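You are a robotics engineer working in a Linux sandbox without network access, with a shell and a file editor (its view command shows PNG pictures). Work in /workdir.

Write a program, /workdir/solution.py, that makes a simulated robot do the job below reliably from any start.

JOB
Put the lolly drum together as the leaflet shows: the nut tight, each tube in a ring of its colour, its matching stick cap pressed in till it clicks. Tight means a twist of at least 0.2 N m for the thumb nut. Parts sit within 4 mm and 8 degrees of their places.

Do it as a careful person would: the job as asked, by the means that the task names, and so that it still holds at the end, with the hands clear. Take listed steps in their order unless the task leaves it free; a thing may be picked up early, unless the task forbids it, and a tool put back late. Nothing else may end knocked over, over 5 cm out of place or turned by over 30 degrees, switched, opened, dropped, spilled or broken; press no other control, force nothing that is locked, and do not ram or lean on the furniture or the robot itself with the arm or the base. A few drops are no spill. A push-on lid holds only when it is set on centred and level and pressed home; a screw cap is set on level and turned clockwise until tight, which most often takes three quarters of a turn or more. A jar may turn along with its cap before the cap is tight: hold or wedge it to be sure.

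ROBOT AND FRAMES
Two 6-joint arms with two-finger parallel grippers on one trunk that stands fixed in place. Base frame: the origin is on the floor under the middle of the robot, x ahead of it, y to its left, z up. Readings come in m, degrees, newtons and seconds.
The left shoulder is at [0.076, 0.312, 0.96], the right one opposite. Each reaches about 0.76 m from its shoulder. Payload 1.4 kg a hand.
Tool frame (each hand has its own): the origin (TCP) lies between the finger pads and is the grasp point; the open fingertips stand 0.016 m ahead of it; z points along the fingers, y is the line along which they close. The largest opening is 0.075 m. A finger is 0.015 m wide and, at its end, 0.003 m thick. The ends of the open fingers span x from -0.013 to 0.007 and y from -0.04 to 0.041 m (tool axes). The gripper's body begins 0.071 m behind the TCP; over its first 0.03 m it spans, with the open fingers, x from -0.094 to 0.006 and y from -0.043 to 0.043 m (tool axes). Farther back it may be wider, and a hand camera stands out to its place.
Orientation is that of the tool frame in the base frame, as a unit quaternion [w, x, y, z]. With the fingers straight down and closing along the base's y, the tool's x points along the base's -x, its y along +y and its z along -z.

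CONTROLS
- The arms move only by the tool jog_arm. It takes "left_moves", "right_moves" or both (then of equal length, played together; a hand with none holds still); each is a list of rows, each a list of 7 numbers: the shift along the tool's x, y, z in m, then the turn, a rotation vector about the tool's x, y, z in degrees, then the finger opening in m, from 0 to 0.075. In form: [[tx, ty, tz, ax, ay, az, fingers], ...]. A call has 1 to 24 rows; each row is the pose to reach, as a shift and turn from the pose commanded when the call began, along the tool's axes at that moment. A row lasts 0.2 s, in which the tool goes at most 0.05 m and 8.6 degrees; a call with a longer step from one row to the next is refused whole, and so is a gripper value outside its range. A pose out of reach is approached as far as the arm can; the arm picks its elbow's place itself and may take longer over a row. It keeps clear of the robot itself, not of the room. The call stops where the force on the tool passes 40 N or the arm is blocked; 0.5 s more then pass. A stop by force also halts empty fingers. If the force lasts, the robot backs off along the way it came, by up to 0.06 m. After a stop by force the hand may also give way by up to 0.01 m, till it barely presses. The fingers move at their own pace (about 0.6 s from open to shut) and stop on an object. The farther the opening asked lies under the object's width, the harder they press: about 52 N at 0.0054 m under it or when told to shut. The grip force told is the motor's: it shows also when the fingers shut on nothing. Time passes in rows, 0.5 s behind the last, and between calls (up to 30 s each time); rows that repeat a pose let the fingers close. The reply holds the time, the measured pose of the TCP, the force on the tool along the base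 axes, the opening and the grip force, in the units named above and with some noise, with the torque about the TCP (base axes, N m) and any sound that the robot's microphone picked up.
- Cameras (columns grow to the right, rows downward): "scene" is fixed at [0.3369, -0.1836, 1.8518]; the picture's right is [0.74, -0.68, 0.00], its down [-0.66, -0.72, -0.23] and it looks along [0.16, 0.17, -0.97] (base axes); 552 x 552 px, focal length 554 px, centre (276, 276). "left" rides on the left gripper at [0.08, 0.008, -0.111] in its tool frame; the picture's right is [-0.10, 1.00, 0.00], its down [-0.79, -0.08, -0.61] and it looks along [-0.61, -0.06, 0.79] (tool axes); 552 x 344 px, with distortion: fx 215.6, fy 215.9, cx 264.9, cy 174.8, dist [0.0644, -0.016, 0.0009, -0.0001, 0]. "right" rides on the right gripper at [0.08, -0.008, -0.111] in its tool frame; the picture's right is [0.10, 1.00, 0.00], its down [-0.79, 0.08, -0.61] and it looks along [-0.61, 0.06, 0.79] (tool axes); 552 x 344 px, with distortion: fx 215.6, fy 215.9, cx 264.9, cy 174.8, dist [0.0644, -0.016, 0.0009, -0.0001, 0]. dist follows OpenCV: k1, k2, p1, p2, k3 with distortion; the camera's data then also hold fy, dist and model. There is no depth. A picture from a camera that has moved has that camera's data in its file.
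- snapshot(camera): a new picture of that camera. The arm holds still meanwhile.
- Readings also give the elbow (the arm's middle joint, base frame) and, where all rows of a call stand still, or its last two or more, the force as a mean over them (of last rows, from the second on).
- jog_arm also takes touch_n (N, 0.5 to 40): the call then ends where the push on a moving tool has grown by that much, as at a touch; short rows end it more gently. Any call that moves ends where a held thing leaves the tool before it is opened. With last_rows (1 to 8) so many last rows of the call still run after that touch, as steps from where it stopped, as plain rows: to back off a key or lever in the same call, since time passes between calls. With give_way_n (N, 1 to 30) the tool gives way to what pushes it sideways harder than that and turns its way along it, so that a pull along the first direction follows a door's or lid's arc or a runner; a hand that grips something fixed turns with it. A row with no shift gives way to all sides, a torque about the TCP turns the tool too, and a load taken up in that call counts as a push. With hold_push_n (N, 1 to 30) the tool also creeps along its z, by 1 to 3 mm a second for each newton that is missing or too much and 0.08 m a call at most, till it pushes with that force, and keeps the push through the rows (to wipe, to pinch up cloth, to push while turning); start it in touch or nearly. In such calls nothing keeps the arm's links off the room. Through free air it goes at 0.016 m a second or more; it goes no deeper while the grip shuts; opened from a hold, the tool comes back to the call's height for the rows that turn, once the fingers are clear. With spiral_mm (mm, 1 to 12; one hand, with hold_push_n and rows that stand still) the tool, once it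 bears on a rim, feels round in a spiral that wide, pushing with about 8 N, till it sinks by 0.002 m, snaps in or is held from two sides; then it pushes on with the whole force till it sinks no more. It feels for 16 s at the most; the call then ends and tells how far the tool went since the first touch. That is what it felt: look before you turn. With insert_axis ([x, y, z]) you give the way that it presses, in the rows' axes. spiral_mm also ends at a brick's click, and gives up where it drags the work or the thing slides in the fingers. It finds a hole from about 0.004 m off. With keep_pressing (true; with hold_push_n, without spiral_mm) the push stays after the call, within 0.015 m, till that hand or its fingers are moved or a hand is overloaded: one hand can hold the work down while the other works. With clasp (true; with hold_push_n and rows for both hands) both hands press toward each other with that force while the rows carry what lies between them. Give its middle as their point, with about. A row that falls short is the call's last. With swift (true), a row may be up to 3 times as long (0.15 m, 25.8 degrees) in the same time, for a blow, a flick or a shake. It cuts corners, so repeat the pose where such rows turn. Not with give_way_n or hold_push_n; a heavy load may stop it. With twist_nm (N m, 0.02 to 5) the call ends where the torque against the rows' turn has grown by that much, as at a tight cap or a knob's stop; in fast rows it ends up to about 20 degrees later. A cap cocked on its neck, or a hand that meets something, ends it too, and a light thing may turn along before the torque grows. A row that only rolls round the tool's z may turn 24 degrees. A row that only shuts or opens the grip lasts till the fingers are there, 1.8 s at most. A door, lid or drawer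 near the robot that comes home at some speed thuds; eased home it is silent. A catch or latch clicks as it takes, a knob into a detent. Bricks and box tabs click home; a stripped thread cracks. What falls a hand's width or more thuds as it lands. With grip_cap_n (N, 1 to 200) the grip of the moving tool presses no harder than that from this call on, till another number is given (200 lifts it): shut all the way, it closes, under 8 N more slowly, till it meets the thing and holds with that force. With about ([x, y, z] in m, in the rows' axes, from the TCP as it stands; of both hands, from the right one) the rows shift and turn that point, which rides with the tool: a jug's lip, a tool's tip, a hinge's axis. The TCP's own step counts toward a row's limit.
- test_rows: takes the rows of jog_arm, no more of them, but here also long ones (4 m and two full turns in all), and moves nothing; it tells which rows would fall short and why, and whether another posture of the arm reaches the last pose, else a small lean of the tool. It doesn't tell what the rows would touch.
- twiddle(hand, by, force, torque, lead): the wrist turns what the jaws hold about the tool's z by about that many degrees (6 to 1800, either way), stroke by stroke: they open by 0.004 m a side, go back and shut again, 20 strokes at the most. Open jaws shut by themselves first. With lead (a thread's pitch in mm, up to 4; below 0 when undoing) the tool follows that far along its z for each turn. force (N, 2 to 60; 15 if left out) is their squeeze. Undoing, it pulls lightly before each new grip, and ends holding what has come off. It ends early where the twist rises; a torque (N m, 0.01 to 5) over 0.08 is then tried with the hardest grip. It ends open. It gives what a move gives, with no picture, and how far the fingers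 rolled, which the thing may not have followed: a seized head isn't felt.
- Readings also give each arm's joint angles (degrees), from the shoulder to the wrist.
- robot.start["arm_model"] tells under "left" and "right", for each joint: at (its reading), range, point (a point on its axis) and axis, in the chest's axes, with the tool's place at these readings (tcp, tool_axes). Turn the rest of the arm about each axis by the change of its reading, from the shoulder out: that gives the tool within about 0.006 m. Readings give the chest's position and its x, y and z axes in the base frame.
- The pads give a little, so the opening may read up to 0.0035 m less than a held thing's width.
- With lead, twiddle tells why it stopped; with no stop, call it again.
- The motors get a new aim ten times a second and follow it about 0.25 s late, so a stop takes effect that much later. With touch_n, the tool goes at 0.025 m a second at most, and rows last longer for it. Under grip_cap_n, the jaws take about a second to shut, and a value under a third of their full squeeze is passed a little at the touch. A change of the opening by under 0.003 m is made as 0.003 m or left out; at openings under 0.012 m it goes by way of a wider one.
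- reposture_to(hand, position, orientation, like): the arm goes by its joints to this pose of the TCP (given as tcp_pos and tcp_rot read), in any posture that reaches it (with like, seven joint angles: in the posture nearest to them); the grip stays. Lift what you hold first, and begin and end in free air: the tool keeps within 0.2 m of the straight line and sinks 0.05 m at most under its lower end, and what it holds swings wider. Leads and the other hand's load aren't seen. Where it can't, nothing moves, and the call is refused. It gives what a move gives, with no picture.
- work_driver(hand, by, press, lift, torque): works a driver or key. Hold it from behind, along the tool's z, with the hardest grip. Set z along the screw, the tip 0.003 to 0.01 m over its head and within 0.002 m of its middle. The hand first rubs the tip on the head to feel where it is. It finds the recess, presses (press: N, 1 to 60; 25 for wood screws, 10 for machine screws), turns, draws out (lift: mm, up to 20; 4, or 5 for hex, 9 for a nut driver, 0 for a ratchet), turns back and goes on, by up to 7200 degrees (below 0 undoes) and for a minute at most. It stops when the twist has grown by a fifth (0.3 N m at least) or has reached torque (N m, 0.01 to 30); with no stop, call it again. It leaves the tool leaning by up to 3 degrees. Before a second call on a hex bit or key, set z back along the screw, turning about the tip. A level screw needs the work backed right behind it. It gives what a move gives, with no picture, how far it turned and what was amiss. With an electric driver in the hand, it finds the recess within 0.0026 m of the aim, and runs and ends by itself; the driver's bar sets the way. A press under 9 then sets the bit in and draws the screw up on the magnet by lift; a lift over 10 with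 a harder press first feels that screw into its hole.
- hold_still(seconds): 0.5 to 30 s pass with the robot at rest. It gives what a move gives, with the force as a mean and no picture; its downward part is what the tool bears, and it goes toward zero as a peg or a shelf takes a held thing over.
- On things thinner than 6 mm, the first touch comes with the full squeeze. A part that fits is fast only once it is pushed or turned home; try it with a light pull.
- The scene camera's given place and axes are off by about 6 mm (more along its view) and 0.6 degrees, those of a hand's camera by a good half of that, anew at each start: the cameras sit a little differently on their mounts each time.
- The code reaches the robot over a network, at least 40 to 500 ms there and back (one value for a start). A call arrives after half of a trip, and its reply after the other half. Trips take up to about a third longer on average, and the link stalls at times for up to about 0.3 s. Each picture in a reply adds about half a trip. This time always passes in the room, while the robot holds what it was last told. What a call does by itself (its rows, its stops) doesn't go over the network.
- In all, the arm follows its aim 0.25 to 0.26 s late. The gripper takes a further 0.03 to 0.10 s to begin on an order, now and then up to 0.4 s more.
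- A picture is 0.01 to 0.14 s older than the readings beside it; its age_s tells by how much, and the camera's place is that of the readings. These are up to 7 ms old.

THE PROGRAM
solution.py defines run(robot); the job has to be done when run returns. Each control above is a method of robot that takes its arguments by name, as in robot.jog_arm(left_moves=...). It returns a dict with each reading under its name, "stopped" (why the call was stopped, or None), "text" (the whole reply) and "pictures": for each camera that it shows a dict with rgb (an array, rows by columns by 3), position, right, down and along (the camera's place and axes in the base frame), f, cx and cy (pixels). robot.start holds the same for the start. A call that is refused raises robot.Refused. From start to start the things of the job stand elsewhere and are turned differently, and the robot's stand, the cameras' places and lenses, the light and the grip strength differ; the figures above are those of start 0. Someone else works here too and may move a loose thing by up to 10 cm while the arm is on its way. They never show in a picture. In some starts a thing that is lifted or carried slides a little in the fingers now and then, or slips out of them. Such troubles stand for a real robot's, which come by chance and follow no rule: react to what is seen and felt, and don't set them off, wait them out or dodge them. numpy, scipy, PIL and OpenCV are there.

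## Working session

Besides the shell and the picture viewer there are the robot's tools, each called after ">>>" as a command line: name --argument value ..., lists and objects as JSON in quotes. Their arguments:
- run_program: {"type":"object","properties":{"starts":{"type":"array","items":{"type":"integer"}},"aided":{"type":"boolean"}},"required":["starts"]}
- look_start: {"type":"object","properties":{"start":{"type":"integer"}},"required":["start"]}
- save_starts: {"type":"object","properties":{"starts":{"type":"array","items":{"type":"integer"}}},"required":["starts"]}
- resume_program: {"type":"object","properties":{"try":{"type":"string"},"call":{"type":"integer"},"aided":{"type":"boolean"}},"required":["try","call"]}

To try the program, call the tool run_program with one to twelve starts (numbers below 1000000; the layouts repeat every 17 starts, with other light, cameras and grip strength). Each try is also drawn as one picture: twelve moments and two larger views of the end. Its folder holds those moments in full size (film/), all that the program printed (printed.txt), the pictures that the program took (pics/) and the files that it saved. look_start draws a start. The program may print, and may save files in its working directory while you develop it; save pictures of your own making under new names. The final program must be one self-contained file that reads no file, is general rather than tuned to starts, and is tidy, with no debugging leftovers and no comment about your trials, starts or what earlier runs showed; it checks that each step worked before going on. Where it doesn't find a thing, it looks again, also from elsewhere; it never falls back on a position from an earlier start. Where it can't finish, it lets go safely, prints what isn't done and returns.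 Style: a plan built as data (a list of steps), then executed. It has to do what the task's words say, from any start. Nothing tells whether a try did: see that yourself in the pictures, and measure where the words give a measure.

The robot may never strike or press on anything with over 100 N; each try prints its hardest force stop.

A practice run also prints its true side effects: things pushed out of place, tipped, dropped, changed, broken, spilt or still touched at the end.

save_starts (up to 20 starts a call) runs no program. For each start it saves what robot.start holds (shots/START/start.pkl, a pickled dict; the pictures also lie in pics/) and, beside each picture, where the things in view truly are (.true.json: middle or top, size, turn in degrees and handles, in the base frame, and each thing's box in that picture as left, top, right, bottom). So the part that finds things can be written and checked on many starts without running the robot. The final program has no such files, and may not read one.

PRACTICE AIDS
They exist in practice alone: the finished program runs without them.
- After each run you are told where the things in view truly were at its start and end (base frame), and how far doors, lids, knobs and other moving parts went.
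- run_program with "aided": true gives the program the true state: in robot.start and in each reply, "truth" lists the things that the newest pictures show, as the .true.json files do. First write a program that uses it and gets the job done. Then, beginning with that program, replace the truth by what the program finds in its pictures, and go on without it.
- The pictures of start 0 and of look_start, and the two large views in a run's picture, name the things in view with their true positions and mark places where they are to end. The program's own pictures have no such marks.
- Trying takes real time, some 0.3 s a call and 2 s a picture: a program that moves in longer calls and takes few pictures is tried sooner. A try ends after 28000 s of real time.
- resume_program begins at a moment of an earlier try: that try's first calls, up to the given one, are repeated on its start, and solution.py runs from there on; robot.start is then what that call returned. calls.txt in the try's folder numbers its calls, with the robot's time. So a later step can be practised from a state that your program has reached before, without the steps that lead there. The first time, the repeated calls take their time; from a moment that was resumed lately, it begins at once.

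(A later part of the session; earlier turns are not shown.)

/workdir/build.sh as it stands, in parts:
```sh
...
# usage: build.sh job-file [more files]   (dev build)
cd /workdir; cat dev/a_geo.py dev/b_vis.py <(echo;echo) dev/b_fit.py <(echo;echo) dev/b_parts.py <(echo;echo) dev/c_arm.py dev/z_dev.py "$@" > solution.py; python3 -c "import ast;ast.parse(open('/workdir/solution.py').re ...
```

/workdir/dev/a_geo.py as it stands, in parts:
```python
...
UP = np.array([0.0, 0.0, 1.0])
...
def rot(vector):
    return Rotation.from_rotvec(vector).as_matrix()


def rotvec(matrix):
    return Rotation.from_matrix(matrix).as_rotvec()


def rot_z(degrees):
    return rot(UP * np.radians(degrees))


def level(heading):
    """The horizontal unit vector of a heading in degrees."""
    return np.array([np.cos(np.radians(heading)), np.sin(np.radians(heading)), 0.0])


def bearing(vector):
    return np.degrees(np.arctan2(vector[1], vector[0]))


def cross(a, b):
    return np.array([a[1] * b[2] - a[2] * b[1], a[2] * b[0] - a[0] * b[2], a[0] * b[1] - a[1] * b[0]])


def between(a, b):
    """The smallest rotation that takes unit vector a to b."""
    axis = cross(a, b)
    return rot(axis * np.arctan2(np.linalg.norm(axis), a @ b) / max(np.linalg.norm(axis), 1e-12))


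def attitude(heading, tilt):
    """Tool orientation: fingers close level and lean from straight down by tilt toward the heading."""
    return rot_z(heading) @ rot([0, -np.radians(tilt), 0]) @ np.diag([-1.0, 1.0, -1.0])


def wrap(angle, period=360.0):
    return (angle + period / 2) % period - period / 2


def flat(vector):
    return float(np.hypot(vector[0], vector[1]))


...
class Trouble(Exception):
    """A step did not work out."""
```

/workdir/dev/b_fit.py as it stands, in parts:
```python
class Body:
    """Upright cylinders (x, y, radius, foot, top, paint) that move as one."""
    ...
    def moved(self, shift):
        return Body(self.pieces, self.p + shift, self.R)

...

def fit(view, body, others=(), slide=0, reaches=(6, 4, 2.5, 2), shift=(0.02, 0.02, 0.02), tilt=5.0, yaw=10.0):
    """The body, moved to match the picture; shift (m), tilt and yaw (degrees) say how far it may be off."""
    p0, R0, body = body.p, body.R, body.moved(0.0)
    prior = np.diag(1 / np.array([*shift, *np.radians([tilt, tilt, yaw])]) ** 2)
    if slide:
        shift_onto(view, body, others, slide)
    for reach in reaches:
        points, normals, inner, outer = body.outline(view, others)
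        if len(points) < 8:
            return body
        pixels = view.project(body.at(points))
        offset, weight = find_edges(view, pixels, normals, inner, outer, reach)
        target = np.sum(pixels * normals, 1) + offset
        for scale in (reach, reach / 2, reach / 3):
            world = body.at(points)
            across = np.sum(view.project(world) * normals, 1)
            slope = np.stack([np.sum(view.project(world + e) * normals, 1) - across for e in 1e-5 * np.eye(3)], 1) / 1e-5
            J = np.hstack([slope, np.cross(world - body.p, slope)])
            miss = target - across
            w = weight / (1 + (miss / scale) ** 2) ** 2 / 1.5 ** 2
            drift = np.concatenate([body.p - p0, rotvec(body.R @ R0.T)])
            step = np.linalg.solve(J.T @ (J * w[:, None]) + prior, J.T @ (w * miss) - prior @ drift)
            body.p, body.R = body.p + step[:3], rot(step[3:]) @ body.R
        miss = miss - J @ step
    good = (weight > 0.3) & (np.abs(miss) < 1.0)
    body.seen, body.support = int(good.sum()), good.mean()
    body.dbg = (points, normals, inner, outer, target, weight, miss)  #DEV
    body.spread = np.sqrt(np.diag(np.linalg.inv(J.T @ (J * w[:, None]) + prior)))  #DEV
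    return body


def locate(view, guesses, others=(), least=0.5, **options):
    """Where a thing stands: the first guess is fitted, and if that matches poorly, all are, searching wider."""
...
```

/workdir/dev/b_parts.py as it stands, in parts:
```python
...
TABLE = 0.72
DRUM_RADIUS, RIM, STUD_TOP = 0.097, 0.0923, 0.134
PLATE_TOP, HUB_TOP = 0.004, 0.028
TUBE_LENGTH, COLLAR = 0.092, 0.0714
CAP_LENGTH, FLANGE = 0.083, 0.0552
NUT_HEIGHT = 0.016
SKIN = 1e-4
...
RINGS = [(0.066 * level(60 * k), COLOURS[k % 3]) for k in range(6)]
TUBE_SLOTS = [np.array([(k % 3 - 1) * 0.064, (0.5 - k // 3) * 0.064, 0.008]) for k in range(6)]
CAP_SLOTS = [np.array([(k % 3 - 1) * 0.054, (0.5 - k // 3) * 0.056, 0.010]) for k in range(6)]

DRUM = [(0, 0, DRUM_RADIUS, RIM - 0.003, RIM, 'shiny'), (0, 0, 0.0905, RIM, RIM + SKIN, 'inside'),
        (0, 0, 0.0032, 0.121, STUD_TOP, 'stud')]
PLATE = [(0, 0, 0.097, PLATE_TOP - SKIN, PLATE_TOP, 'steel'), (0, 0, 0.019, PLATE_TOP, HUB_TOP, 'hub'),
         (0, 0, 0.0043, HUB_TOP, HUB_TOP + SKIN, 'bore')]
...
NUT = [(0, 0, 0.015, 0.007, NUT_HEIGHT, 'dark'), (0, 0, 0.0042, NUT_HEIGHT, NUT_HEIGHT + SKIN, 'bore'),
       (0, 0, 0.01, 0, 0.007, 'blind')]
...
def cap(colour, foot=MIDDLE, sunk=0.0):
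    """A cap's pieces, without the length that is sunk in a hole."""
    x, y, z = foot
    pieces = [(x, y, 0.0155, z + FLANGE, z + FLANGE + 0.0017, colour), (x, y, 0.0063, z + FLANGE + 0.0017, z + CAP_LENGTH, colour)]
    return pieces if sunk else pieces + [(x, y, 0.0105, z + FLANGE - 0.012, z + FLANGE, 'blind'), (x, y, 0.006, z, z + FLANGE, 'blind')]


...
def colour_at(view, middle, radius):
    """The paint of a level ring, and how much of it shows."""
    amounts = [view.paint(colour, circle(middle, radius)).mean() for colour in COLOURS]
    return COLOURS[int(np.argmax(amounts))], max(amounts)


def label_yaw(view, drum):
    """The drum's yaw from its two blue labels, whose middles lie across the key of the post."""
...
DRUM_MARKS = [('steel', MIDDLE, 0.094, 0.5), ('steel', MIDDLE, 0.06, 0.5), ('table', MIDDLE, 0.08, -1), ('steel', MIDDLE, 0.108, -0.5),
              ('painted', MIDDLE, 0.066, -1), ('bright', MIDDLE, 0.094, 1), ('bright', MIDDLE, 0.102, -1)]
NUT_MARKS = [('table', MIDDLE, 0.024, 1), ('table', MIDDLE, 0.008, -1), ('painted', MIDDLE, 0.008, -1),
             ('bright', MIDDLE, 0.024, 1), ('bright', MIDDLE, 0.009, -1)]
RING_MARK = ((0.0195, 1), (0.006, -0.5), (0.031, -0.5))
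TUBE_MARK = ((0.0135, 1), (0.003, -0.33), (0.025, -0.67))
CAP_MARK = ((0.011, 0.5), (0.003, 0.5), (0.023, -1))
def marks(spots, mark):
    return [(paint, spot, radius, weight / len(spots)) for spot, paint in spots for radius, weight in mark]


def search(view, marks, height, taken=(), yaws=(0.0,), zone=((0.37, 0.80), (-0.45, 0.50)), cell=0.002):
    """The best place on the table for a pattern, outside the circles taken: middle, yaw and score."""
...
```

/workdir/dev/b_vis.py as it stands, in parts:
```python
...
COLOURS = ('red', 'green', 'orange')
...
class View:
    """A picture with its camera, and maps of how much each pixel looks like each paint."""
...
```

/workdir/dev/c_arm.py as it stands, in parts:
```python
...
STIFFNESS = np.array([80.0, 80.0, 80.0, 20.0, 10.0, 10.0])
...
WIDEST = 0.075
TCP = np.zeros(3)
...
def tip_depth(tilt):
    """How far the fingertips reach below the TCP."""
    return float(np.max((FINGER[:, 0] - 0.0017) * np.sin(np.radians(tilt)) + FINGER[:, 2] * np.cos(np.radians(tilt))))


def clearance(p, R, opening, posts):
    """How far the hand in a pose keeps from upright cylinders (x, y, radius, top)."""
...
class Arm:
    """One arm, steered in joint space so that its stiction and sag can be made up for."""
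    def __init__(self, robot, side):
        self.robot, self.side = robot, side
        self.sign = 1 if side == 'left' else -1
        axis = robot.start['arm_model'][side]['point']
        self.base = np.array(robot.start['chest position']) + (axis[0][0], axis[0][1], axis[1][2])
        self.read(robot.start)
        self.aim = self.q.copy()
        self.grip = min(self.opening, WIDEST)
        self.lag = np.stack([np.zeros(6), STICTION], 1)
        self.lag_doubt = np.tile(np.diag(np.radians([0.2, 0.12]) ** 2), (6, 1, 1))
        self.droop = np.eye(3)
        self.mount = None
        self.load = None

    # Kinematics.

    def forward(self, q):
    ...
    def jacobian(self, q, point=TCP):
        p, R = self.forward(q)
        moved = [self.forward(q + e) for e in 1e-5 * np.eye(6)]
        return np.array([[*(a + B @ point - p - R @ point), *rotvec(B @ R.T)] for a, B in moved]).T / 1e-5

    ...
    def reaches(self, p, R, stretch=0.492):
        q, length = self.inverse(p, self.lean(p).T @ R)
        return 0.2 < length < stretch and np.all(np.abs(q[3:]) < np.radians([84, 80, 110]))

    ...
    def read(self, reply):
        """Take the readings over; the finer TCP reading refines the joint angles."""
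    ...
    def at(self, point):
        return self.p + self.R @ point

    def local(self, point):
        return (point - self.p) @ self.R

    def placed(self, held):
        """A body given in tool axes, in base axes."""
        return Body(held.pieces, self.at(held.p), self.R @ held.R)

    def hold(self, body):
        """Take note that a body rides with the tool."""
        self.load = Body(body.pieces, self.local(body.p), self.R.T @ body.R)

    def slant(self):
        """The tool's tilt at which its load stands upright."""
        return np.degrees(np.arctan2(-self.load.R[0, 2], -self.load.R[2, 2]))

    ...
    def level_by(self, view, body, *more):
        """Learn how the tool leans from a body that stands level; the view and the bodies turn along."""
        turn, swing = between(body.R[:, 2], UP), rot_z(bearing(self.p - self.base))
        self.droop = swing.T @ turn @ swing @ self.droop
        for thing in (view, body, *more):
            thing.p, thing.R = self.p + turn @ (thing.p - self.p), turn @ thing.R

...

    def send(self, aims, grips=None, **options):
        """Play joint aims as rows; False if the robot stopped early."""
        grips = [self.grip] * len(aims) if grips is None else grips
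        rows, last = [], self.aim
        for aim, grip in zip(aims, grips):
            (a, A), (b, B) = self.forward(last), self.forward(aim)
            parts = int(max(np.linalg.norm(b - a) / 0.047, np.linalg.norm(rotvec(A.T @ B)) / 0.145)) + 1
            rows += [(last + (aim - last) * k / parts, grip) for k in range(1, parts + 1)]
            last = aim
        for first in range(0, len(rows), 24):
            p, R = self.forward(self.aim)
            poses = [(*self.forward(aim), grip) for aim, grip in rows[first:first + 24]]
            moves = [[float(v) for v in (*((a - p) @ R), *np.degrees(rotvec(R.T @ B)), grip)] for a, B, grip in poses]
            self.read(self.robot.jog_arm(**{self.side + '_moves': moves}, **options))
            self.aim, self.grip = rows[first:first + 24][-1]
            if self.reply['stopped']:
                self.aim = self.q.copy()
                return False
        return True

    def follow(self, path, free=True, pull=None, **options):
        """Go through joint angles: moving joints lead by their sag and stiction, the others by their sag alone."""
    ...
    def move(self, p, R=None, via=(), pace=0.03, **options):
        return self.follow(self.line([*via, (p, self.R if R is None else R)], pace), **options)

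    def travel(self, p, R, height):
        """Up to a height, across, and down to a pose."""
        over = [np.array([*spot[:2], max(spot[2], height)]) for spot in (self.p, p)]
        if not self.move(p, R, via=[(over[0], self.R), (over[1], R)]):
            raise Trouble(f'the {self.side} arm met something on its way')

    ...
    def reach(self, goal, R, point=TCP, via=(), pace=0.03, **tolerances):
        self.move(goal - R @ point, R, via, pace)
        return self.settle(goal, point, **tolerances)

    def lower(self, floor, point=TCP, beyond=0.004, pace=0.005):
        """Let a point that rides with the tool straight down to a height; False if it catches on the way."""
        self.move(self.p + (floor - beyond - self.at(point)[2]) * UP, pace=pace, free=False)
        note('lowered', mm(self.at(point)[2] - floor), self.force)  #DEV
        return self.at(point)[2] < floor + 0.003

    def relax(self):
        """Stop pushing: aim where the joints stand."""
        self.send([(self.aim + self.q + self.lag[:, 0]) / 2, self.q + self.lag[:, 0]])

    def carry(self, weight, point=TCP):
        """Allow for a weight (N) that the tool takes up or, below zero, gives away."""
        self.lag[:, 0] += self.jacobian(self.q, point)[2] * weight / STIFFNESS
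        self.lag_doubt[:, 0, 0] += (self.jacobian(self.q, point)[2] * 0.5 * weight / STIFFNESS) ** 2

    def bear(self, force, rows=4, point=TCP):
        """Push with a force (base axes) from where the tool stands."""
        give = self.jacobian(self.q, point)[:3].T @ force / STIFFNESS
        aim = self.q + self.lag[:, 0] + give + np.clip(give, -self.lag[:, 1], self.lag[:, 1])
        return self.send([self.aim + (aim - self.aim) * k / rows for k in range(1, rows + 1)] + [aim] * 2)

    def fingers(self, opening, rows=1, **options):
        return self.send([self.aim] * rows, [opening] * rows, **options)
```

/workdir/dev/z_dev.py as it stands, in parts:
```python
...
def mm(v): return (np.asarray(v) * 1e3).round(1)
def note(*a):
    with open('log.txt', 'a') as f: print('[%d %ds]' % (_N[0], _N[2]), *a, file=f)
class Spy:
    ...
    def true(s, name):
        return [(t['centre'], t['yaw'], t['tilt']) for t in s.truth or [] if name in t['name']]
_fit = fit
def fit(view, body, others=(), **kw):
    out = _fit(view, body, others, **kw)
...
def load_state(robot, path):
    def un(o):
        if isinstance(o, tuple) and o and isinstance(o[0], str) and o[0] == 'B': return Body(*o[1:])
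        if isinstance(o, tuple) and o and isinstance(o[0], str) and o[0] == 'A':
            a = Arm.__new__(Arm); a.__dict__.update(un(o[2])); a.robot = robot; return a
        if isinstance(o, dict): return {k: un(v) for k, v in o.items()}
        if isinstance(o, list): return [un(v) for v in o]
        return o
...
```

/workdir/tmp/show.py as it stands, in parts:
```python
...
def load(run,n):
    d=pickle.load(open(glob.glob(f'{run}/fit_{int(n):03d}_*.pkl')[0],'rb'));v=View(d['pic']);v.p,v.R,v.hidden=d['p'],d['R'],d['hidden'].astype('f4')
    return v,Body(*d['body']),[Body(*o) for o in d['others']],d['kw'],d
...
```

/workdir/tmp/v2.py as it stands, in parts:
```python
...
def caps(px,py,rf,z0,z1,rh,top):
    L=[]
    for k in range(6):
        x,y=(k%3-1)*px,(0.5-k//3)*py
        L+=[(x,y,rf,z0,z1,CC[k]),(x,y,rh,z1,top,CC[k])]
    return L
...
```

View /workdir/tmp/a.png

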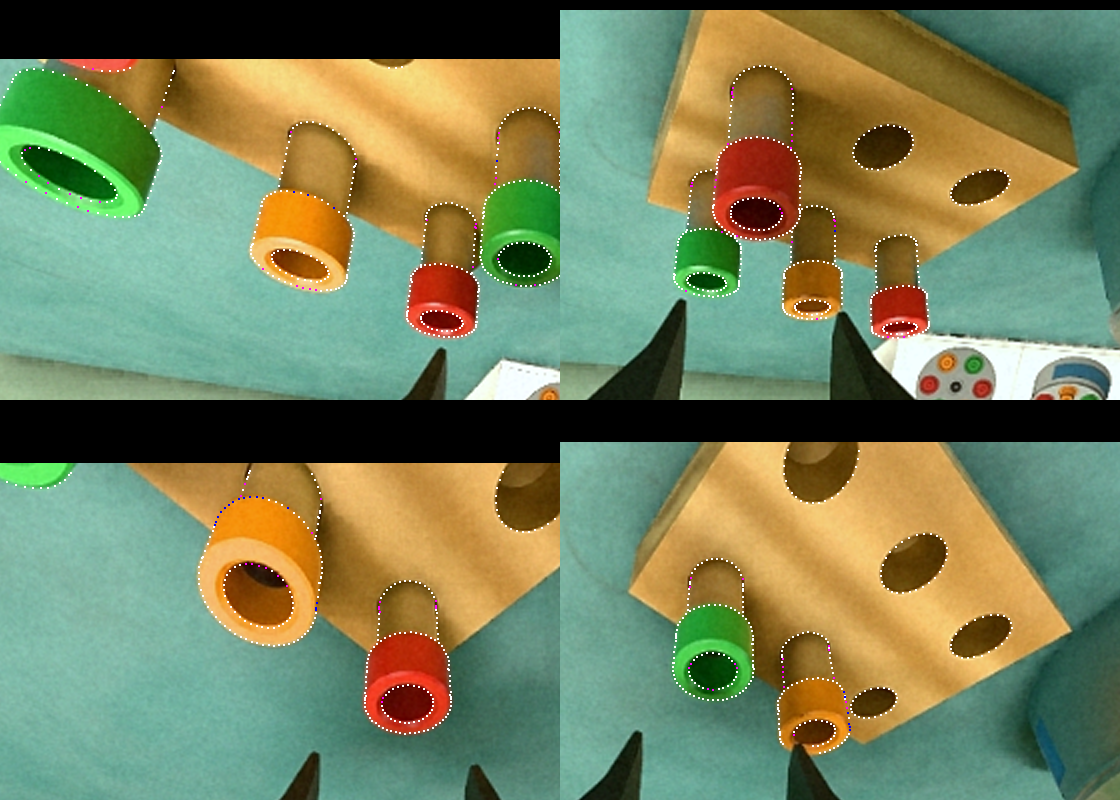

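```bash
cd /workdir && mkdir -p old && cp -r dev old/dev_016 && python3 - <<'E'
import re
def sub(path, a, b, count=1):
    s=open(path).read(); assert a in s, (path, a[:60]); open(path,'w').write(s.replace(a,b,count))

# ---- fit: pivot and a prior in the camera's level axes
sub('dev/b_fit.py','''def fit(view, body, others=(), slide=0, reaches=(6, 4, 2.5, 2), shift=(0.02, 0.02, 0.02), tilt=5.0, yaw=10.0):
    """The body, moved to match the picture; shift (m), tilt and yaw (degrees) say how far it may be off."""
    p0, R0, body = body.p, body.R, body.moved(0.0)
    prior = np.diag(1 / np.array([*shift, *np.radians([tilt, tilt, yaw])]) ** 2)
''','''def fit(view, body, others=(), slide=0, reaches=(6, 4, 2.5, 2), shift=(0.02, 0.02, 0.02), tilt=5.0, yaw=10.0, pivot=0.0):
    """The body, moved to match the picture.

    Its axis at the height of pivot may be off by shift (m: away from the camera, across, up), and the body
    by tilt and yaw (degrees). Slide and reaches (pixels) say how far to search.
    """
    pivot = pivot * UP
    p0, R0, body = body.at(pivot), body.R, body.moved(0.0)
    axes = np.kron(np.eye(2), rot_z(bearing(p0 - view.p)))
    prior = axes @ np.diag(1 / np.array([*shift, *np.radians([tilt, tilt, yaw])]) ** 2) @ axes.T
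''')
sub('dev/b_fit.py','''            world = body.at(points)
            across''','''            world, centre = body.at(points), body.at(pivot)
            across''')
sub('dev/b_fit.py','np.cross(world - body.p, slope)','np.cross(world - centre, slope)')
sub('dev/b_fit.py','np.concatenate([body.p - p0, rotvec','np.concatenate([centre - p0, rotvec')
sub('dev/b_fit.py','''            body.p, body.R = body.p + step[:3], rot(step[3:]) @ body.R
''','''            body.R = rot(step[3:]) @ body.R
            body.p = centre + step[:3] - body.R @ pivot
''')

# ---- parts
sub('dev/b_parts.py','CAP_LENGTH, FLANGE = 0.083, 0.0552','CAP_LENGTH, FLANGE, PLUG = 0.083, 0.0533, 0.0454')
sub('dev/b_parts.py','''DRUM = [(0, 0, DRUM_RADIUS, RIM - 0.003, RIM, 'shiny'), (0, 0, 0.0905,''','''DRUM = [(0, 0, DRUM_RADIUS, RIM - 0.003, RIM, 'shiny'), (0, 0, 0.0908,''')
sub('dev/b_parts.py','DRUM_RADIUS, RIM, STUD_TOP = 0.097,','DRUM_RADIUS, RIM, STUD_TOP = 0.0974,')
sub('dev/b_parts.py','''    pieces = [(x, y, 0.0155, z + FLANGE, z + FLANGE + 0.0017, colour), (x, y, 0.0063, z + FLANGE + 0.0017, z + CAP_LENGTH, colour)]
    return pieces if sunk else pieces + [(x, y, 0.0105, z + FLANGE - 0.012, z + FLANGE, 'blind'), (x, y, 0.006, z, z + FLANGE, 'blind')]''',
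'''    pieces = [(x, y, 0.0152, z + FLANGE, z + FLANGE + 0.003, colour), (x, y, 0.0062, z + FLANGE + 0.003, z + CAP_LENGTH, colour)]
    return pieces if sunk else pieces + [(x, y, 0.0086, z + PLUG, z + FLANGE, colour), (x, y, 0.0028, z, z + PLUG, colour)]''')

# ---- arm
sub('dev/c_arm.py','''        self.load = None

''','''        self.load, self.weight = None, 0.0

''')
sub('dev/c_arm.py','''            (a, A), (b, B) = self.forward(last), self.forward(aim)
            parts = int(max(np.linalg.norm(b - a) / 0.047, np.linalg.norm(rotvec(A.T @ B)) / 0.145)) + 1
            rows += [(last + (aim - last) * k / parts, grip) for k in range(1, parts + 1)]
            last = aim
''','''            rows += [(step, grip) for step in self.split(last, aim)]
            last = aim
''')
sub('dev/c_arm.py','''    def send(self, aims''','''    def split(self, start, end):
        """Joint aims from start to end, each within a row's length of the one before."""
        (a, A), (b, B) = self.forward(start), self.forward(end)
        if np.linalg.norm(b - a) < 0.047 and np.linalg.norm(rotvec(A.T @ B)) < 0.145:
            return [end]
        return self.split(start, (start + end) / 2) + self.split((start + end) / 2, end)

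    def send(self, aims''')
sub('dev/c_arm.py','''                self.aim = self.q.copy()
                return False''','''                self.aim = self.q.copy()
                self.lag_doubt[:, 0, 0] += np.radians(0.3) ** 2
                return False''')
sub('dev/c_arm.py','''    def lower(self, floor, point=TCP, beyond=0.004, pace=0.005):
        """Let a point that rides with the tool straight down to a height; False if it catches on the way."""
        self.move(self.p + (floor - beyond - self.at(point)[2]) * UP, pace=pace, free=False)
        note('lowered', mm(self.at(point)[2] - floor), self.force)  #DEV
        return self.at(point)[2] < floor + 0.003
''','''    def sinking(self, point):
        """The way that a point goes for each metre that the shoulder alone lets it down."""
        way = self.jacobian(self.q, point)[:3, 1]
        return way / -way[2]

    def lower(self, depth, point):
        """Let a point down with the shoulder alone, which moves smoothly; gives how far it sank."""
        start, turn = self.at(point)[2], -depth / self.jacobian(self.q, point)[2, 1]
        self.follow([self.q + turn * part * np.eye(6)[1] for part in np.linspace(0, 1, int(depth / 0.003) + 2)[1:]], free=False)
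        note('lowered', mm(depth), mm(start - self.at(point)[2]), self.force)  #DEV
        return start - self.at(point)[2]
''')
sub('dev/c_arm.py','''    def carry(self, weight, point=TCP):
        """Allow for a weight (N) that the tool takes up or, below zero, gives away."""
        self.lag[:, 0] += self.jacobian(self.q, point)[2] * weight / STIFFNESS
        self.lag_doubt[:, 0, 0] += (self.jacobian(self.q, point)[2] * 0.5 * weight / STIFFNESS) ** 2
''','''    def carry(self, weight):
        """Allow for the weight (N) that the tool bears from now on."""
        sag, self.weight = self.jacobian(self.q)[2] * (weight - self.weight) / STIFFNESS, weight
        self.lag[:, 0] += sag
        self.lag_doubt[:, 0, 0] += (sag / 2) ** 2
''')
E
cat > dev/d_job.py <<'E'
# ---------------------------------------------------------------- the job

CLEAR = 0.96
HALF_TURN = np.arange(-180, 0, 3.0)
WIDE = dict(slide=60, reaches=(10, 8, 6, 4, 2.5, 2))
UPRIGHT = dict(tilt=0.3, yaw=0.01)
TUBE_SEAT = PLATE_TOP - COLLAR
CAP_SEAT = TUBE_SEAT + TUBE_LENGTH - FLANGE
STUD_TIP = (STUD_TOP - RIM) * UP
TIGHT = 0.42

# Where a part is set down anew after it has caught, in units of the step.
DITHER = [np.zeros(3), np.zeros(3)] + [level(135 * k) * (1 + k // 4 * 0.6) for k in range(16)]

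# The two kinds of part that stand in racks.
KINDS = {
    'tubes': dict(make=tube, slots=TUBE_SLOTS, sunk=0.034, length=TUBE_LENGTH, grip=TUBE_LENGTH - 0.004, width=0.032, opening=0.052,
                  mark=TUBE_MARK, mark_height=0.1, mark_radius=0.0135, half=(0.0975, 0.065), block=0.0423, hole=0.0137, seat=TUBE_SEAT),
    'caps': dict(make=cap, slots=CAP_SLOTS, sunk=0.045, length=CAP_LENGTH, grip=CAP_LENGTH - 0.007, width=0.011, opening=0.036,
                 mark=CAP_MARK, mark_height=0.067, mark_radius=0.011, half=(0.08, 0.052), block=0.055, hole=0.0001, seat=CAP_SEAT)}


class Job:
    """What is known of the things on the table, and the steps of the work."""

    def __init__(self, robot):
        self.robot = robot
        self.left, self.right = Arm(robot, 'left'), Arm(robot, 'right')
        self.things = {}
        self.stock = {}
        self.filled = {'tubes': set(), 'caps': set()}
        self.done = set()

    # Finding things.

    def park(self, arm):
        """Take a hand out of the way; one that holds a part stays over the table."""
        spot = np.array([0.24, 0.52 * arm.sign, 0.99] if arm.load is None else [0.45, 0.44 * arm.sign, 0.99])
        if flat(arm.p - spot) > 0.03:
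            arm.travel(spot, attitude(30 * arm.sign, 0 if arm.load is None else arm.slant()), 0.99)

    def survey(self):
        """With the arms out of the way, find all things in the scene camera's picture."""
        self.park(self.left)
        self.park(self.right)
        view = View(self.robot.snapshot(camera='scene')['pictures']['scene'])
        taken = []

        def find(name, pieces, pattern, height, least, radius, yaws=(0.0,)):
            p, yaw, score = search(view, pattern, height, [(spot, r + radius) for spot, r in taken], yaws)
            note('survey', name, mm(p), yaw, round(score, 2))  #DEV
            if score < least:
                raise Trouble(f'the {name} cannot be found')
            taken.append((p, radius))
            self.things[name] = Body(pieces, p, rot_z(yaw))
        if 'plate' in self.done:
            find('plate', PLATE, marks(RINGS, RING_MARK), RIM + PLATE_TOP, 0.3, 0.09, self.things['plate'].yaw + 90 + HALF_TURN)
            self.things['plate'].p += RIM * UP
        else:
            find('drum', DRUM, DRUM_MARKS, RIM, 0.6, 0.09)
            if self.left.load is None:
                find('plate', PLATE, marks(RINGS, RING_MARK), PLATE_TOP, 0.4, 0.09, HALF_TURN)
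        for name, kind in KINDS.items():
            slots, mark, height = kind['slots'], kind['mark'], kind['mark_height']
            if name not in self.stock:
                find(name, [], marks([(slot, 'painted') for slot in slots], mark), height, 0.2, 0.055, HALF_TURN)
                rack = self.things[name]
                colours = [colour_at(view, rack.at((*slot[:2], height)), kind['mark_radius'])[0] for slot in slots]
                note(name, colours)  #DEV
                if sorted(colours) != sorted(2 * COLOURS):
                    raise Trouble(f'the colours of the {name} cannot be told')
                self.stock[name] = dict(enumerate(colours))
            elif self.stock[name]:
                spots = [(slots[k], colour) for k, colour in self.stock[name].items()]
                find(name, [], marks(spots, mark), height, 0.2, 0.055, self.things[name].yaw + np.arange(-45, 46, 3.0))
        if 'nut' not in self.done and self.left.load is None:
            find('nut', NUT, NUT_MARKS, NUT_HEIGHT, 0.6, 0.012)

    def rack(self, name, but=None):
        """The parts that stand in a rack and its empty holes, as one body."""
        kind, rack, pieces = KINDS[name], self.things[name], []
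        for k, slot in enumerate(kind['slots']):
            if k not in self.stock[name]:
                pieces.append((*slot[:2], kind['hole'], kind['block'] - SKIN, kind['block'], 'bore'))
            elif k != but:
                pieces += kind['make'](self.stock[name][k], slot, kind['sunk'])
        return Body(pieces, rack.p, rack.R)

    def seated(self, name, ring):
        """A tube or cap as it sits in its ring."""
        spot, colour = RINGS[ring]
        kind = KINDS[name]
        return Body(kind['make'](colour, sunk=COLLAR - SKIN), self.things['plate'].at(spot + kind['seat'] * UP))

    def assembly(self, but=None):
        """The plate with all that is mounted on it, as one body."""
        pieces = PLATE + [(0, 0, 0.015, HUB_TOP, HUB_TOP + NUT_HEIGHT + 0.005, 'blind')] * ('nut' in self.done)
        for name, kind in KINDS.items():
            for ring in self.filled[name]:
                if (name, ring) != but:
                    pieces = pieces + kind['make'](RINGS[ring][1], RINGS[ring][0] + kind['seat'] * UP, COLLAR - SKIN)
        return Body(pieces, self.things['plate'].p, self.things['plate'].R)

    def posts(self, but=()):
        """Upright cylinders (x, y, radius, top) round the things on the table."""
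        drum = self.things['plate' if 'plate' in self.done else 'drum'].p
        found = [(*drum[:2], DRUM_RADIUS, TABLE + RIM + PLATE_TOP), (*drum[:2], 0.019, TABLE + 0.137)]
        for name, kind in KINDS.items():
            for k, slot in enumerate(kind['slots']):
                spot = self.things[name].at(slot)
                found.append((*spot[:2], 0.04, TABLE + kind['block']))
                if k in self.stock[name] and (name, k) not in but:
                    found.append((*spot[:2], 0.017, TABLE + slot[2] + kind['length']))
            for ring in self.filled[name]:
                spot = self.things['plate'].at(RINGS[ring][0])
                found.append((*spot[:2], 0.017, TABLE + RIM + kind['seat'] + kind['length']))
        return np.array(found)

    def choose(self, arm, spot, opening, tilts, but=(), also=lambda heading, tilt: True):
        """The heading and tilt with which a hand best works at a spot: steep, roomy and within reach."""
        ahead, posts, options = bearing(spot - arm.base), self.posts(but), []
        posts = posts[np.hypot(*(posts[:, :2] - spot[:2]).T) > 0.01]
        for tilt in tilts:
            for heading in ahead + np.arange(-90, 91, 7.5):
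                R = attitude(heading, tilt)
                if arm.reaches(spot, R) and arm.reaches(spot + 0.04 * UP, R) and also(heading, tilt):
                    lack = max(0.015 - clearance(spot, R, opening, posts), 0.0)
                    options.append((tilt + 0.1 * abs(heading - ahead) + 1500 * lack, heading, tilt, lack))
        if not options:
            raise Trouble(f'the {arm.side} arm cannot reach')
        note('choose', arm.side, mm(spot), np.round(min(options), 3), 'ahead', round(ahead))  #DEV
        return min(options)[1:3]

    def sight_plate(self, arm, slide=20):
        """Find the plate on the drum; gives the picture."""
        view, plate = arm.view(), self.assembly()
        held = [] if arm.load is None else [arm.placed(arm.load)]
        guesses = [Body(plate.pieces, plate.p, rot_z(turn) @ plate.R) for turn in (0, -16, 16, -32, -48, -64)]
        plate = locate(view, guesses, held, 0.55, slide=slide, reaches=(8, 6, 4, 2.5, 2))
        arm.level_by(view, plate)
        self.things['plate'] = Body(PLATE, plate.p, plate.R)
        return view

    def sight_load(self, arm, view):
        """Find what the hand holds, which may have slid down or turned in the fingers."""
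        held = arm.placed(arm.load)
        found = locate(view, [held], [self.assembly()], 0.35, slide=10, shift=(0.0004, 0.002, 0.006), tilt=1.5, yaw=0.01,
                       pivot=(arm.p - held.p) @ held.R[:, 2])
        note('in hand', mm(arm.local(found.p) - arm.load.p), round(found.tilt, 1))  #DEV
        return found

    # Handling.

    def grasp(self, arm, body, grip, R, width, others=(), **options):
        """From just above a thing, come down on it by sight and shut the fingers with the TCP at grip."""
        arm.move(body.p + grip + 0.022 * UP, R, pace=0.02)
        view = arm.view()
        body = locate(view, [body], others, 0.35, slide=12, **options)
        if 'tilt' not in options:
            arm.level_by(view, body)
        arm.reach(body.p + grip, R, pace=0.008, across=0.0015, height=0.0015)
        arm.fingers(0.0)
        note('shut', mm(arm.p - body.p - grip), arm.opening, arm.force)  #DEV
        if abs(arm.opening - width) > 0.004:
            raise Trouble('the fingers did not close on the part')
        arm.hold(body.moved(-arm.R[:, 1] * arm.local(body.p + grip)[1]))

    @staticmethod
    def lift(arm, height):
        if not arm.move(arm.p + height * UP, pace=0.012):
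            raise Trouble('the part did not come up with the hand')

    @staticmethod
    def let_go(arm, opening, rise=0.05):
        arm.load = None
        arm.carry(0.0)
        arm.relax()
        arm.fingers(opening)
        arm.move(arm.p + rise * UP, pace=0.02)

    def approach(self, arm, spot, R):
        """Bring the foot of the held part by sight to just over a spot of the plate."""
        arm.travel(self.things['plate'].at(spot + 0.04 * UP) + 0.035 * R[:, 0] * (1, 1, 0) - R @ arm.load.p, R, CLEAR)
        held = self.sight_load(arm, self.sight_plate(arm, 60))
        foot, R, goal = arm.local(held.p), between(held.R[:, 2], UP) @ arm.R, self.things['plate'].at(spot)
        arm.reach(goal - 0.006 * arm.sinking(foot), R, foot, [(goal + 0.035 * UP - R @ foot, R)], 0.02, across=0.0015, height=0.003)

    def insert(self, arm, find_mouth, lead, depth, leeway):
        """Lower the held part till its axis point at the height of lead is by depth past a mouth; gives that point."""
        landed, catches, nudges = False, 0, 0
        for _ in range(30):
            view = self.sight_plate(arm, 12)
            held = self.sight_load(arm, view)
            mouth, point = find_mouth(view, held), arm.local(held.at(lead * UP))
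            off = arm.at(point) - mouth
            note('off', landed, mm(off), mm(off + off[2] * arm.sinking(point)), self.robot.near(held))  #DEV
            if landed and off[2] < -depth / 2 and flat(off) < leeway + 0.002:
                return point
            if landed:
                # The part rests on the rim, so its height is known and with it its distance from the camera.
                ray = arm.at(point) - view.p
                error = np.clip(-off[2] / ray[2] * ray * (1, 1, 0), -0.001, 0.001) @ arm.R
                arm.load, point, catches = arm.load.moved(error), point + error, catches + 1
            goal = mouth + (0.0004 + leeway) * DITHER[catches]
            miss = arm.at(point) - goal
            if landed or nudges < 3 and (flat(miss + miss[2] * arm.sinking(point)) > leeway or not 0.001 < miss[2] < 0.012):
                if landed:
                    arm.move(arm.p + (0.005 - off[2]) * UP, pace=0.005, free=False)
                arm.reach(goal - 0.005 * arm.sinking(point), between(held.R[:, 2], UP) @ arm.R if held.tilt > 3 else arm.R, point,
                          pace=0.008, across=0.6 * leeway, height=0.002)
                landed, nudges = False, 0 if landed else nudges + 1
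            else:
                arm.lower(off[2] + depth + 0.004, point)
                landed = True
        raise Trouble('the part does not go in')

    def recover(self):
        """After a mishap: keep what is still held, free the hands otherwise, and look over the table."""
        for arm in (self.left, self.right):
            if arm.load is None or arm.opening < 0.005:
                if arm.grip < 0.01:
                    self.let_go(arm, min(arm.opening + 0.02, WIDEST), 0.03)
        self.survey()

    # The plate.

    def watch_drum(self):
        """Set the right camera beside the drum and find the drum with its yaw."""
        arm, drum = self.right, self.things['drum']
        heading = bearing(drum.p - arm.base) + 30
        spot, arm.grip = drum.p + 0.21 * UP - 0.15 * level(heading), WIDEST
        if flat(arm.p - spot) > 0.04:
            arm.travel(spot, attitude(heading, 36), CLEAR)
        view = arm.view()
        drum = locate(view, [drum], least=0.35, yaw=0.01, **WIDE)
        drum = fit(view, drum, yaw=0.01)
        arm.level_by(view, drum)
        drum.R = rot_z(label_yaw(view, drum))
        self.things['drum'] = drum
        return drum

    def take_plate(self):
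        arm, plate, drum = self.left, self.things['plate'], self.watch_drum()
        grip, turn = (HUB_TOP - 0.004) * UP, wrap(drum.yaw - plate.yaw, 180)
        heading, tilt = self.choose(arm, plate.p + grip, 0.06, range(24, 56, 2),
                                    also=lambda h, t: arm.reaches(drum.p + grip + (STUD_TOP + 0.02) * UP, attitude(h + turn, t)))
        R, arm.grip = attitude(heading, tilt), WIDEST
        arm.travel(plate.p + grip + 0.065 * UP - 0.02 * level(heading), R, CLEAR)
        view = arm.view()
        plate = locate(view, [plate], least=0.6, **WIDE)
        arm.level_by(view, plate)
        arm.grip = 0.06
        self.grasp(arm, plate, grip, R, 0.038)
        arm.carry(3.0)
        self.lift(arm, 0.03)

    def fit_plate(self):
        arm = self.left
        if arm.load is None:
            self.take_plate()
        drum, held = self.watch_drum(), arm.load
        R = rot_z(wrap(drum.yaw - arm.placed(held).yaw, 180)) @ between(arm.placed(held).R[:, 2], UP) @ arm.R
        arm.travel(drum.at((0, 0, STUD_TOP + 0.025)) - R @ held.p, R, TABLE + STUD_TOP + 0.055)
        seen, slide, catches, nudges = arm.placed(held), 40, 0, 0
        for _ in range(40):
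            seen = locate(self.right.view(), [seen], least=0.45, slide=slide, reaches=(8, 6, 4, 2.5, 2))
            off = seen.p - drum.at((0, 0, RIM))
            if off[2] < 0.004 and flat(off) < 0.005:
                note('plate off', mm(off), 'seated')  #DEV
                break
            # On its way down the plate meets the stud's tip, then the mouth of its own bore meets it, then the key.
            meets, below, leeway = next(stage for stage in ((0.0417, 0.031, 0.0015), (0.0257, 0.015, 0.0007), (0.012, -0.004, 0.004))
                                        if off[2] > stage[1] + 0.004 or stage[1] < 0)
            keyed, sinking = below < 0, arm.sinking(held.p)
            miss = off - (0 if keyed else 0.001) * DITHER[catches] - meets * UP
            twist = rot_z(seen.yaw + wrap(drum.yaw - seen.yaw, 180) + 3 * keyed * DITHER[catches][0]) @ seen.R.T
            note('plate off', mm(off), mm(miss + miss[2] * sinking)[:2], np.degrees(rotvec(twist)), catches)  #DEV
            before, slide = arm.placed(held), 12
            aligned = flat(miss + miss[2] * sinking) < leeway and np.linalg.norm(rotvec(twist)) < np.radians(2.5)
            if nudges < 3 and not (aligned and 0.0015 < miss[2] < 0.009):
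                arm.reach(before.p - miss - 0.004 * sinking, twist @ arm.R, held.p, pace=0.01,
                          across=0.7 * leeway, height=0.002, tries=2 if keyed else 6)
                nudges += 1
            else:
                passed = arm.lower(off[2] - below + 0.002, held.p) > off[2] - below - 0.004
                catches, nudges = 0 if passed else min(catches + 1, len(DITHER) - 1), 0
            if arm.opening < 0.02:
                raise Trouble('the plate has left the hand')
            after = arm.placed(held)
            seen = Body(PLATE, seen.p + after.p - before.p, after.R @ before.R.T @ seen.R)
        else:
            raise Trouble('the plate does not go down over the post')
        self.things['plate'] = Body(PLATE, arm.placed(held).p, rot_z(seen.yaw))
        self.let_go(arm, 0.06)
        self.done.add('plate')
        self.park(self.right)

    # The nut.

    def berth(self):
        """Where the drum is best worked on: near both arms, and reached without touching a rack."""
        start, best = self.things['plate'].p, (np.inf, None)
        for x in np.arange(0.47, max(start[0], 0.47) + 0.005, 0.005):
            for y in np.arange(-0.06, 0.16, 0.005):
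                path = np.linspace(start, (x, y, start[2]), 12)[3:]
                gap = min(np.linalg.norm(np.maximum(np.abs((path - self.things[name].p) @ self.things[name].R)[:, :2] - kind['half'], 0), axis=1).min()
                          for name, kind in KINDS.items()) - DRUM_RADIUS
                cost = max(flat(path[-1] - arm.base) for arm in (self.left, self.right)) + 6 * max(0.02 - gap, 0.0)
                best = min(best, (cost, path[-1], gap), key=lambda option: option[0])
        note('berth', mm(best[1]), mm(best[2]))  #DEV
        return best[1]

    def take_nut(self):
        arm, nut = self.left, self.things['nut']
        stud = self.berth() + STUD_TIP + 0.015 * level(0)
        heading, tilt = self.choose(arm, nut.p + 0.018 * UP, 0.05, range(10, 56, 2),
                                    also=lambda h, t: arm.reaches(stud + 0.03 * UP, attitude(bearing(stud - arm.base), t)))
        R, grip, arm.grip = attitude(heading, tilt), (tip_depth(tilt) + 0.004) * UP - 0.003 * level(heading), 0.05
        arm.travel(nut.p + grip + 0.065 * UP - 0.02 * level(heading), R, CLEAR)
        nut = locate(arm.view(), [nut], least=0.35, **WIDE, **UPRIGHT)
        self.grasp(arm, nut, grip, R, 0.029, **UPRIGHT)
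        self.lift(arm, 0.02)

    def pull_drum(self):
        arm, plate = self.right, self.things['plate']
        if flat(self.berth() - plate.p) < 0.02:
            return
        self.park(self.left)
        heading, tilt = self.choose(arm, plate.at(0.03 * UP), 0.06, range(16, 56, 2))
        R, arm.grip = attitude(heading, tilt), 0.06
        arm.travel(plate.at(0.08 * UP) - 0.02 * level(heading), R, CLEAR)
        self.sight_plate(arm, 60)
        plate = self.things['plate']
        shift = self.berth() - plate.p
        arm.reach(plate.at((PLATE_TOP + tip_depth(tilt) + 0.006) * UP), R, via=[(plate.at(0.06 * UP), R)], pace=0.01, across=0.002)
        arm.fingers(0.0)
        note('hub', arm.opening)  #DEV
        if abs(arm.opening - 0.038) > 0.004:
            raise Trouble('the fingers did not close on the hub')
        start, goal = arm.p.copy(), arm.p + shift
        for force in (10.0, 13.0, 16.0):
            way = (goal - arm.p) * (1, 1, 0)
            if way @ shift < 0.012 * flat(shift):
                break
            arm.move(goal, R, pace=0.012, free=False, pull=force * way / flat(way))
            note('pulled', mm(arm.p - goal), arm.force, np.degrees(rotvec(arm.R @ R.T)))  #DEV
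        self.things['plate'] = plate.moved((arm.p - start) * (1, 1, 0))
        self.let_go(arm, 0.06, 0.06)
        self.sight_plate(arm, 40)

    def start_nut(self):
        arm = self.left
        if arm.load is None:
            self.take_nut()
        self.park(self.right)
        heading, tilt = self.choose(arm, self.things['plate'].at(STUD_TIP + 0.02 * UP), 0.05, [arm.slant()])
        self.approach(arm, STUD_TIP, attitude(heading, tilt))
        self.insert(arm, lambda view, held: self.things['plate'].at(STUD_TIP), 0.0, 0.007, 0.0007)
        self.done.add('nut')
        self.let_go(arm, 0.05, 0.02)

    def sweep(self, spot):
        """The tilt and the headings, clockwise, of a long stroke round a spot."""
        arm, options = self.left, []
        ahead = bearing(spot - arm.base)
        for tilt in range(8, 50, 2):
            ends = []
            for way in (1, -1):
                turn = 0
                while turn < 80 and all(arm.reaches(spot + rise * UP, attitude(ahead + way * (turn + 5), tilt)) for rise in (0, 0.015)):
                    turn += 5
                ends.append(ahead + way * turn)
            options.append((ends[0] - ends[1] - 1.5 * tilt, tilt, *ends))
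        note('sweep', np.round(max(options)))  #DEV
        return max(options)[1:]

    def nut_gap(self, slide):
        """How far the nut stands above the hub."""
        view = self.sight_plate(self.left, slide)
        hub = self.things['plate'].at(HUB_TOP * UP)
        nut = locate(view, [Body(NUT, hub + 0.003 * UP)], least=0.25, shift=(0.0005, 0.0005, 0.004), **UPRIGHT)
        note('nut gap', mm(nut.p - hub), round(self.things['plate'].yaw, 1), self.robot.true('nut'), self.robot.true('lolly drum'))  #DEV
        return nut.p[2] - hub[2]

    def tighten_nut(self):
        arm = self.left
        tilt, first, last = self.sweep(self.things['plate'].at((HUB_TOP + 0.022) * UP))
        arm.grip = 0.05
        arm.travel(self.things['plate'].at((HUB_TOP + 0.055) * UP), attitude(first, tilt), 0.9)
        gap, headings = self.nut_gap(60), np.linspace(first, last, 11)
        knurl = attitude(0, tilt).T @ np.array([0.003, 0, -0.008])
        for stroke in range(30):
            spot = self.things['plate'].at((HUB_TOP + max(gap, 0.0) + tip_depth(tilt) - 0.004) * UP)
            poses = [(spot - attitude(h, tilt) @ knurl, attitude(h, tilt)) for h in headings]
            arm.reach(spot, poses[0][1], knurl, pace=0.015, across=0.002, height=0.0015)
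            arm.fingers(0.0)
            o = arm.opening  #DEV
            span = 10 if gap > 0.001 else 2
            for k in range(1, 11, span):
                arm.move(*poses[k + span - 1], via=poses[k:k + span - 1], pace=0.04, free=False)
                note('stroke', stroke, o, mm(arm.at(knurl) - spot), np.degrees(rotvec(arm.R @ poses[k + span - 1][1].T)), arm.force, arm.torque * 100)  #DEV
                twist = arm.torque[2]
                if twist > TIGHT or arm.opening < 0.02:
                    break
            arm.relax()
            arm.fingers(0.05)
            back = [pose for pose, h in zip(poses, headings) if wrap(h - bearing(-arm.R[:, 0])) > 5][::-1] or poses[:1]
            arm.move(*back[-1], via=back[:-1], pace=0.04)
            gap = self.nut_gap(15)
            if twist > TIGHT and gap < 0.002:
                break
        else:
            raise Trouble('the nut does not get tight')
        arm.move(arm.p + 0.04 * UP)

    # Tubes and caps.

    def fetch(self, arm, name, colour, seat):
        """Take a part of this colour from its rack, held so that it can go to its seat."""
        kind, rack = KINDS[name], self.rack(name)
        slots = [k for k, paint in self.stock[name].items() if paint == colour]
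        if not slots:
            raise Trouble(f'none of the {colour} {name} is left')
        slot = min(slots, key=lambda k: flat(rack.at(kind['slots'][k]) - arm.base))
        top, goal = rack.at(kind['slots'][slot]) + kind['grip'] * UP, seat + kind['grip'] * UP
        ahead = bearing(top - arm.base)
        _, tilt = self.choose(arm, goal, kind['opening'], range(14, 56, 2), also=lambda h, t: (
            arm.reaches(goal + 0.085 * UP, attitude(h, t)) and arm.reaches(top + 0.07 * UP, attitude(ahead, t))))
        heading, _ = self.choose(arm, top, kind['opening'], [tilt], [(name, slot)])
        R, grip, arm.grip = attitude(heading, tilt), kind['grip'] * UP - 0.002 * level(heading), kind['opening']
        arm.travel(top + 0.06 * UP - 0.01 * level(heading), R, CLEAR)
        view = arm.view()
        many = name == 'tubes' or len(self.stock[name]) > 3
        rack = locate(view, [rack], least=0.35, **WIDE, **({} if many else dict(tilt=0.3, yaw=2.0)))
        if many:
            arm.level_by(view, rack)
        self.things[name] = rack
        part = Body(kind['make'](colour, sunk=kind['sunk']), rack.at(kind['slots'][slot]))
        self.grasp(arm, part, grip, R, kind['width'], [self.rack(name, slot)], shift=(0.001, 0.004, 0.003), **UPRIGHT)
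        arm.load.pieces = kind['make'](colour)
        self.lift(arm, kind['sunk'] + 0.015)
        del self.stock[name][slot]

    def bring(self, arm, name, height):
        """Carry a part to a height over the farthest ring that lacks one; gives the ring."""
        rings = [k for k in (self.filled['tubes'] if name == 'caps' else range(6)) if k not in self.filled[name]
                 and (arm.load is None or RINGS[k][1] == arm.load.pieces[0][5])]
        if not rings:
            raise Trouble('no ring is ready for it')
        ring = max(rings, key=lambda k: flat(self.things['plate'].at(RINGS[k][0]) - arm.base))
        kind, seat = KINDS[name], self.seated(name, ring).p
        self.park(self.left if arm is self.right else self.right)
        if arm.load is None:
            self.fetch(arm, name, RINGS[ring][1], seat)
        heading, tilt = self.choose(arm, seat + kind['grip'] * UP, kind['opening'], [arm.slant()])
        self.approach(arm, RINGS[ring][0] + height * UP, attitude(heading, tilt))
        return ring

    def set_tube(self):
        arm = self.right
        ring = self.bring(arm, 'tubes', PLATE_TOP)
        foot = self.insert(arm, lambda view, held: self.things['plate'].at(RINGS[ring][0] + PLATE_TOP * UP), 0.0, 0.012, 0.0025)
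        seat = self.seated('tubes', ring).p
        arm.move(seat + 0.001 * UP - arm.R @ foot, pace=0.015, free=False)
        note('down', mm(arm.at(foot) - seat), arm.force)  #DEV
        self.let_go(arm, KINDS['tubes']['opening'])
        self.filled['tubes'].add(ring)
        view = self.sight_plate(arm)
        found = locate(view, [self.seated('tubes', ring)], [self.assembly(('tubes', ring))], 0.35, shift=(0.001, 0.002, 0.004), **UPRIGHT)
        note('tube sits', mm(found.p - self.seated('tubes', ring).p))  #DEV

    def press_cap(self):
        arm = self.left
        ring = self.bring(arm, 'caps', TUBE_SEAT + TUBE_LENGTH)

        def find_mouth(view, held):
            found = locate(view, [self.seated('tubes', ring)], [held, self.assembly(('tubes', ring))], 0.3,
                           shift=(0.001, 0.001, 0.0003), **UPRIGHT)
            note('mouth', mm(found.p - self.seated('tubes', ring).p))  #DEV
            return found.at(TUBE_LENGTH * UP)
        foot = self.insert(arm, find_mouth, 0.0, 0.012, 0.003)
        mouth, plug = self.seated('tubes', ring).at(TUBE_LENGTH * UP), foot + PLUG * arm.load.R[:, 2]
        arm.reach(mouth - 0.006 * arm.sinking(plug), arm.R, plug, pace=0.01, across=0.001)
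        plug = self.insert(arm, find_mouth, PLUG, 0.003, 0.001)
        mouth = self.seated('tubes', ring).at(TUBE_LENGTH * UP)
        arm.load = None
        for force in (6, 12, 18, 24, 30, 36):
            arm.bear(-force * UP, point=plug)
            note('pressed', force, mm(arm.at(plug) - mouth), arm.force, arm.reply['text'][-150:])  #DEV
            arm.view()  #DEV
            if 'click' in arm.reply['text']:
                break
        self.let_go(arm, KINDS['caps']['opening'], 0.035)
        self.filled['caps'].add(ring)
        view = self.sight_plate(arm)
        found = locate(view, [self.seated('caps', ring)], [self.assembly(('caps', ring))], 0.3, shift=(0.001, 0.002, 0.005), **UPRIGHT)
        note('cap sits', mm(found.p - self.seated('caps', ring).p), self.robot.near(found))  #DEV
E
python3 - <<'E'
s=open('/workdir/dev/z_dev.py').read()
s=s.replace('''_fit = fit
''','''    def near(s, body):
        if not s.truth: return ''
        name = {'dark': 'nut'}.get(body.pieces[0][5], body.pieces[0][5] + (' lolly tube' if body.pieces[0][2] > .016 else ' stick'))
        L = s.true(name)
        if not L: return ''
        c, _, tilt = min(L, key=lambda t: flat(np.array(t[0]) - body.p)); P = s.true('plate')
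        if not P: return ('T', mm(c).tolist(), tilt)
        d = np.array(c) - P[0][0]
        if name != 'nut': d = min((d - rot_z(P[0][1]) @ r for r, _ in RINGS), key=flat)
        return 'T %s tilt %s' % (mm(d), tilt)
_fit = fit
''')
s=s.replace("a.__dict__.update(un(o[2]))","a.weight = 0.0; a.__dict__.update(un(o[2]))")
open('/workdir/dev/z_dev.py','w').write(s)
E
cat > dev/e12.py <<'E'
def run(robot):
    robot = Spy(robot); job = load_state(robot, '/workdir/runs/016_start9/state_10.pkl')
    for k in range(2):
        note('=====', k)
        job.press_cap()
E
./build.sh dev/d_job.py dev/e12.py && grep -n "state_10\|STATE 10" runs/016_start9/log.txt; sed -n '328,333p' runs/016_start9/calls.txt | cut -c1-120; grep -n "load_state" dev/e10.py dev/e9.py
```

```text
276:[330 616s] STATE 10
328 614.2 s jog_arm
329 616.2 s jog_arm
330 616.5 s snapshot
331 622.3 s jog_arm
332 623.3 s jog_arm
333 627.6 s jog_arm
dev/e10.py:7:    robot = Spy(robot); job = load_state(robot, '/workdir/runs/013_start7/state_tight.pkl')
dev/e9.py:2:    robot = Spy(robot); job = load_state(robot, '/workdir/runs/012_start7/state_nut.pkl')
```

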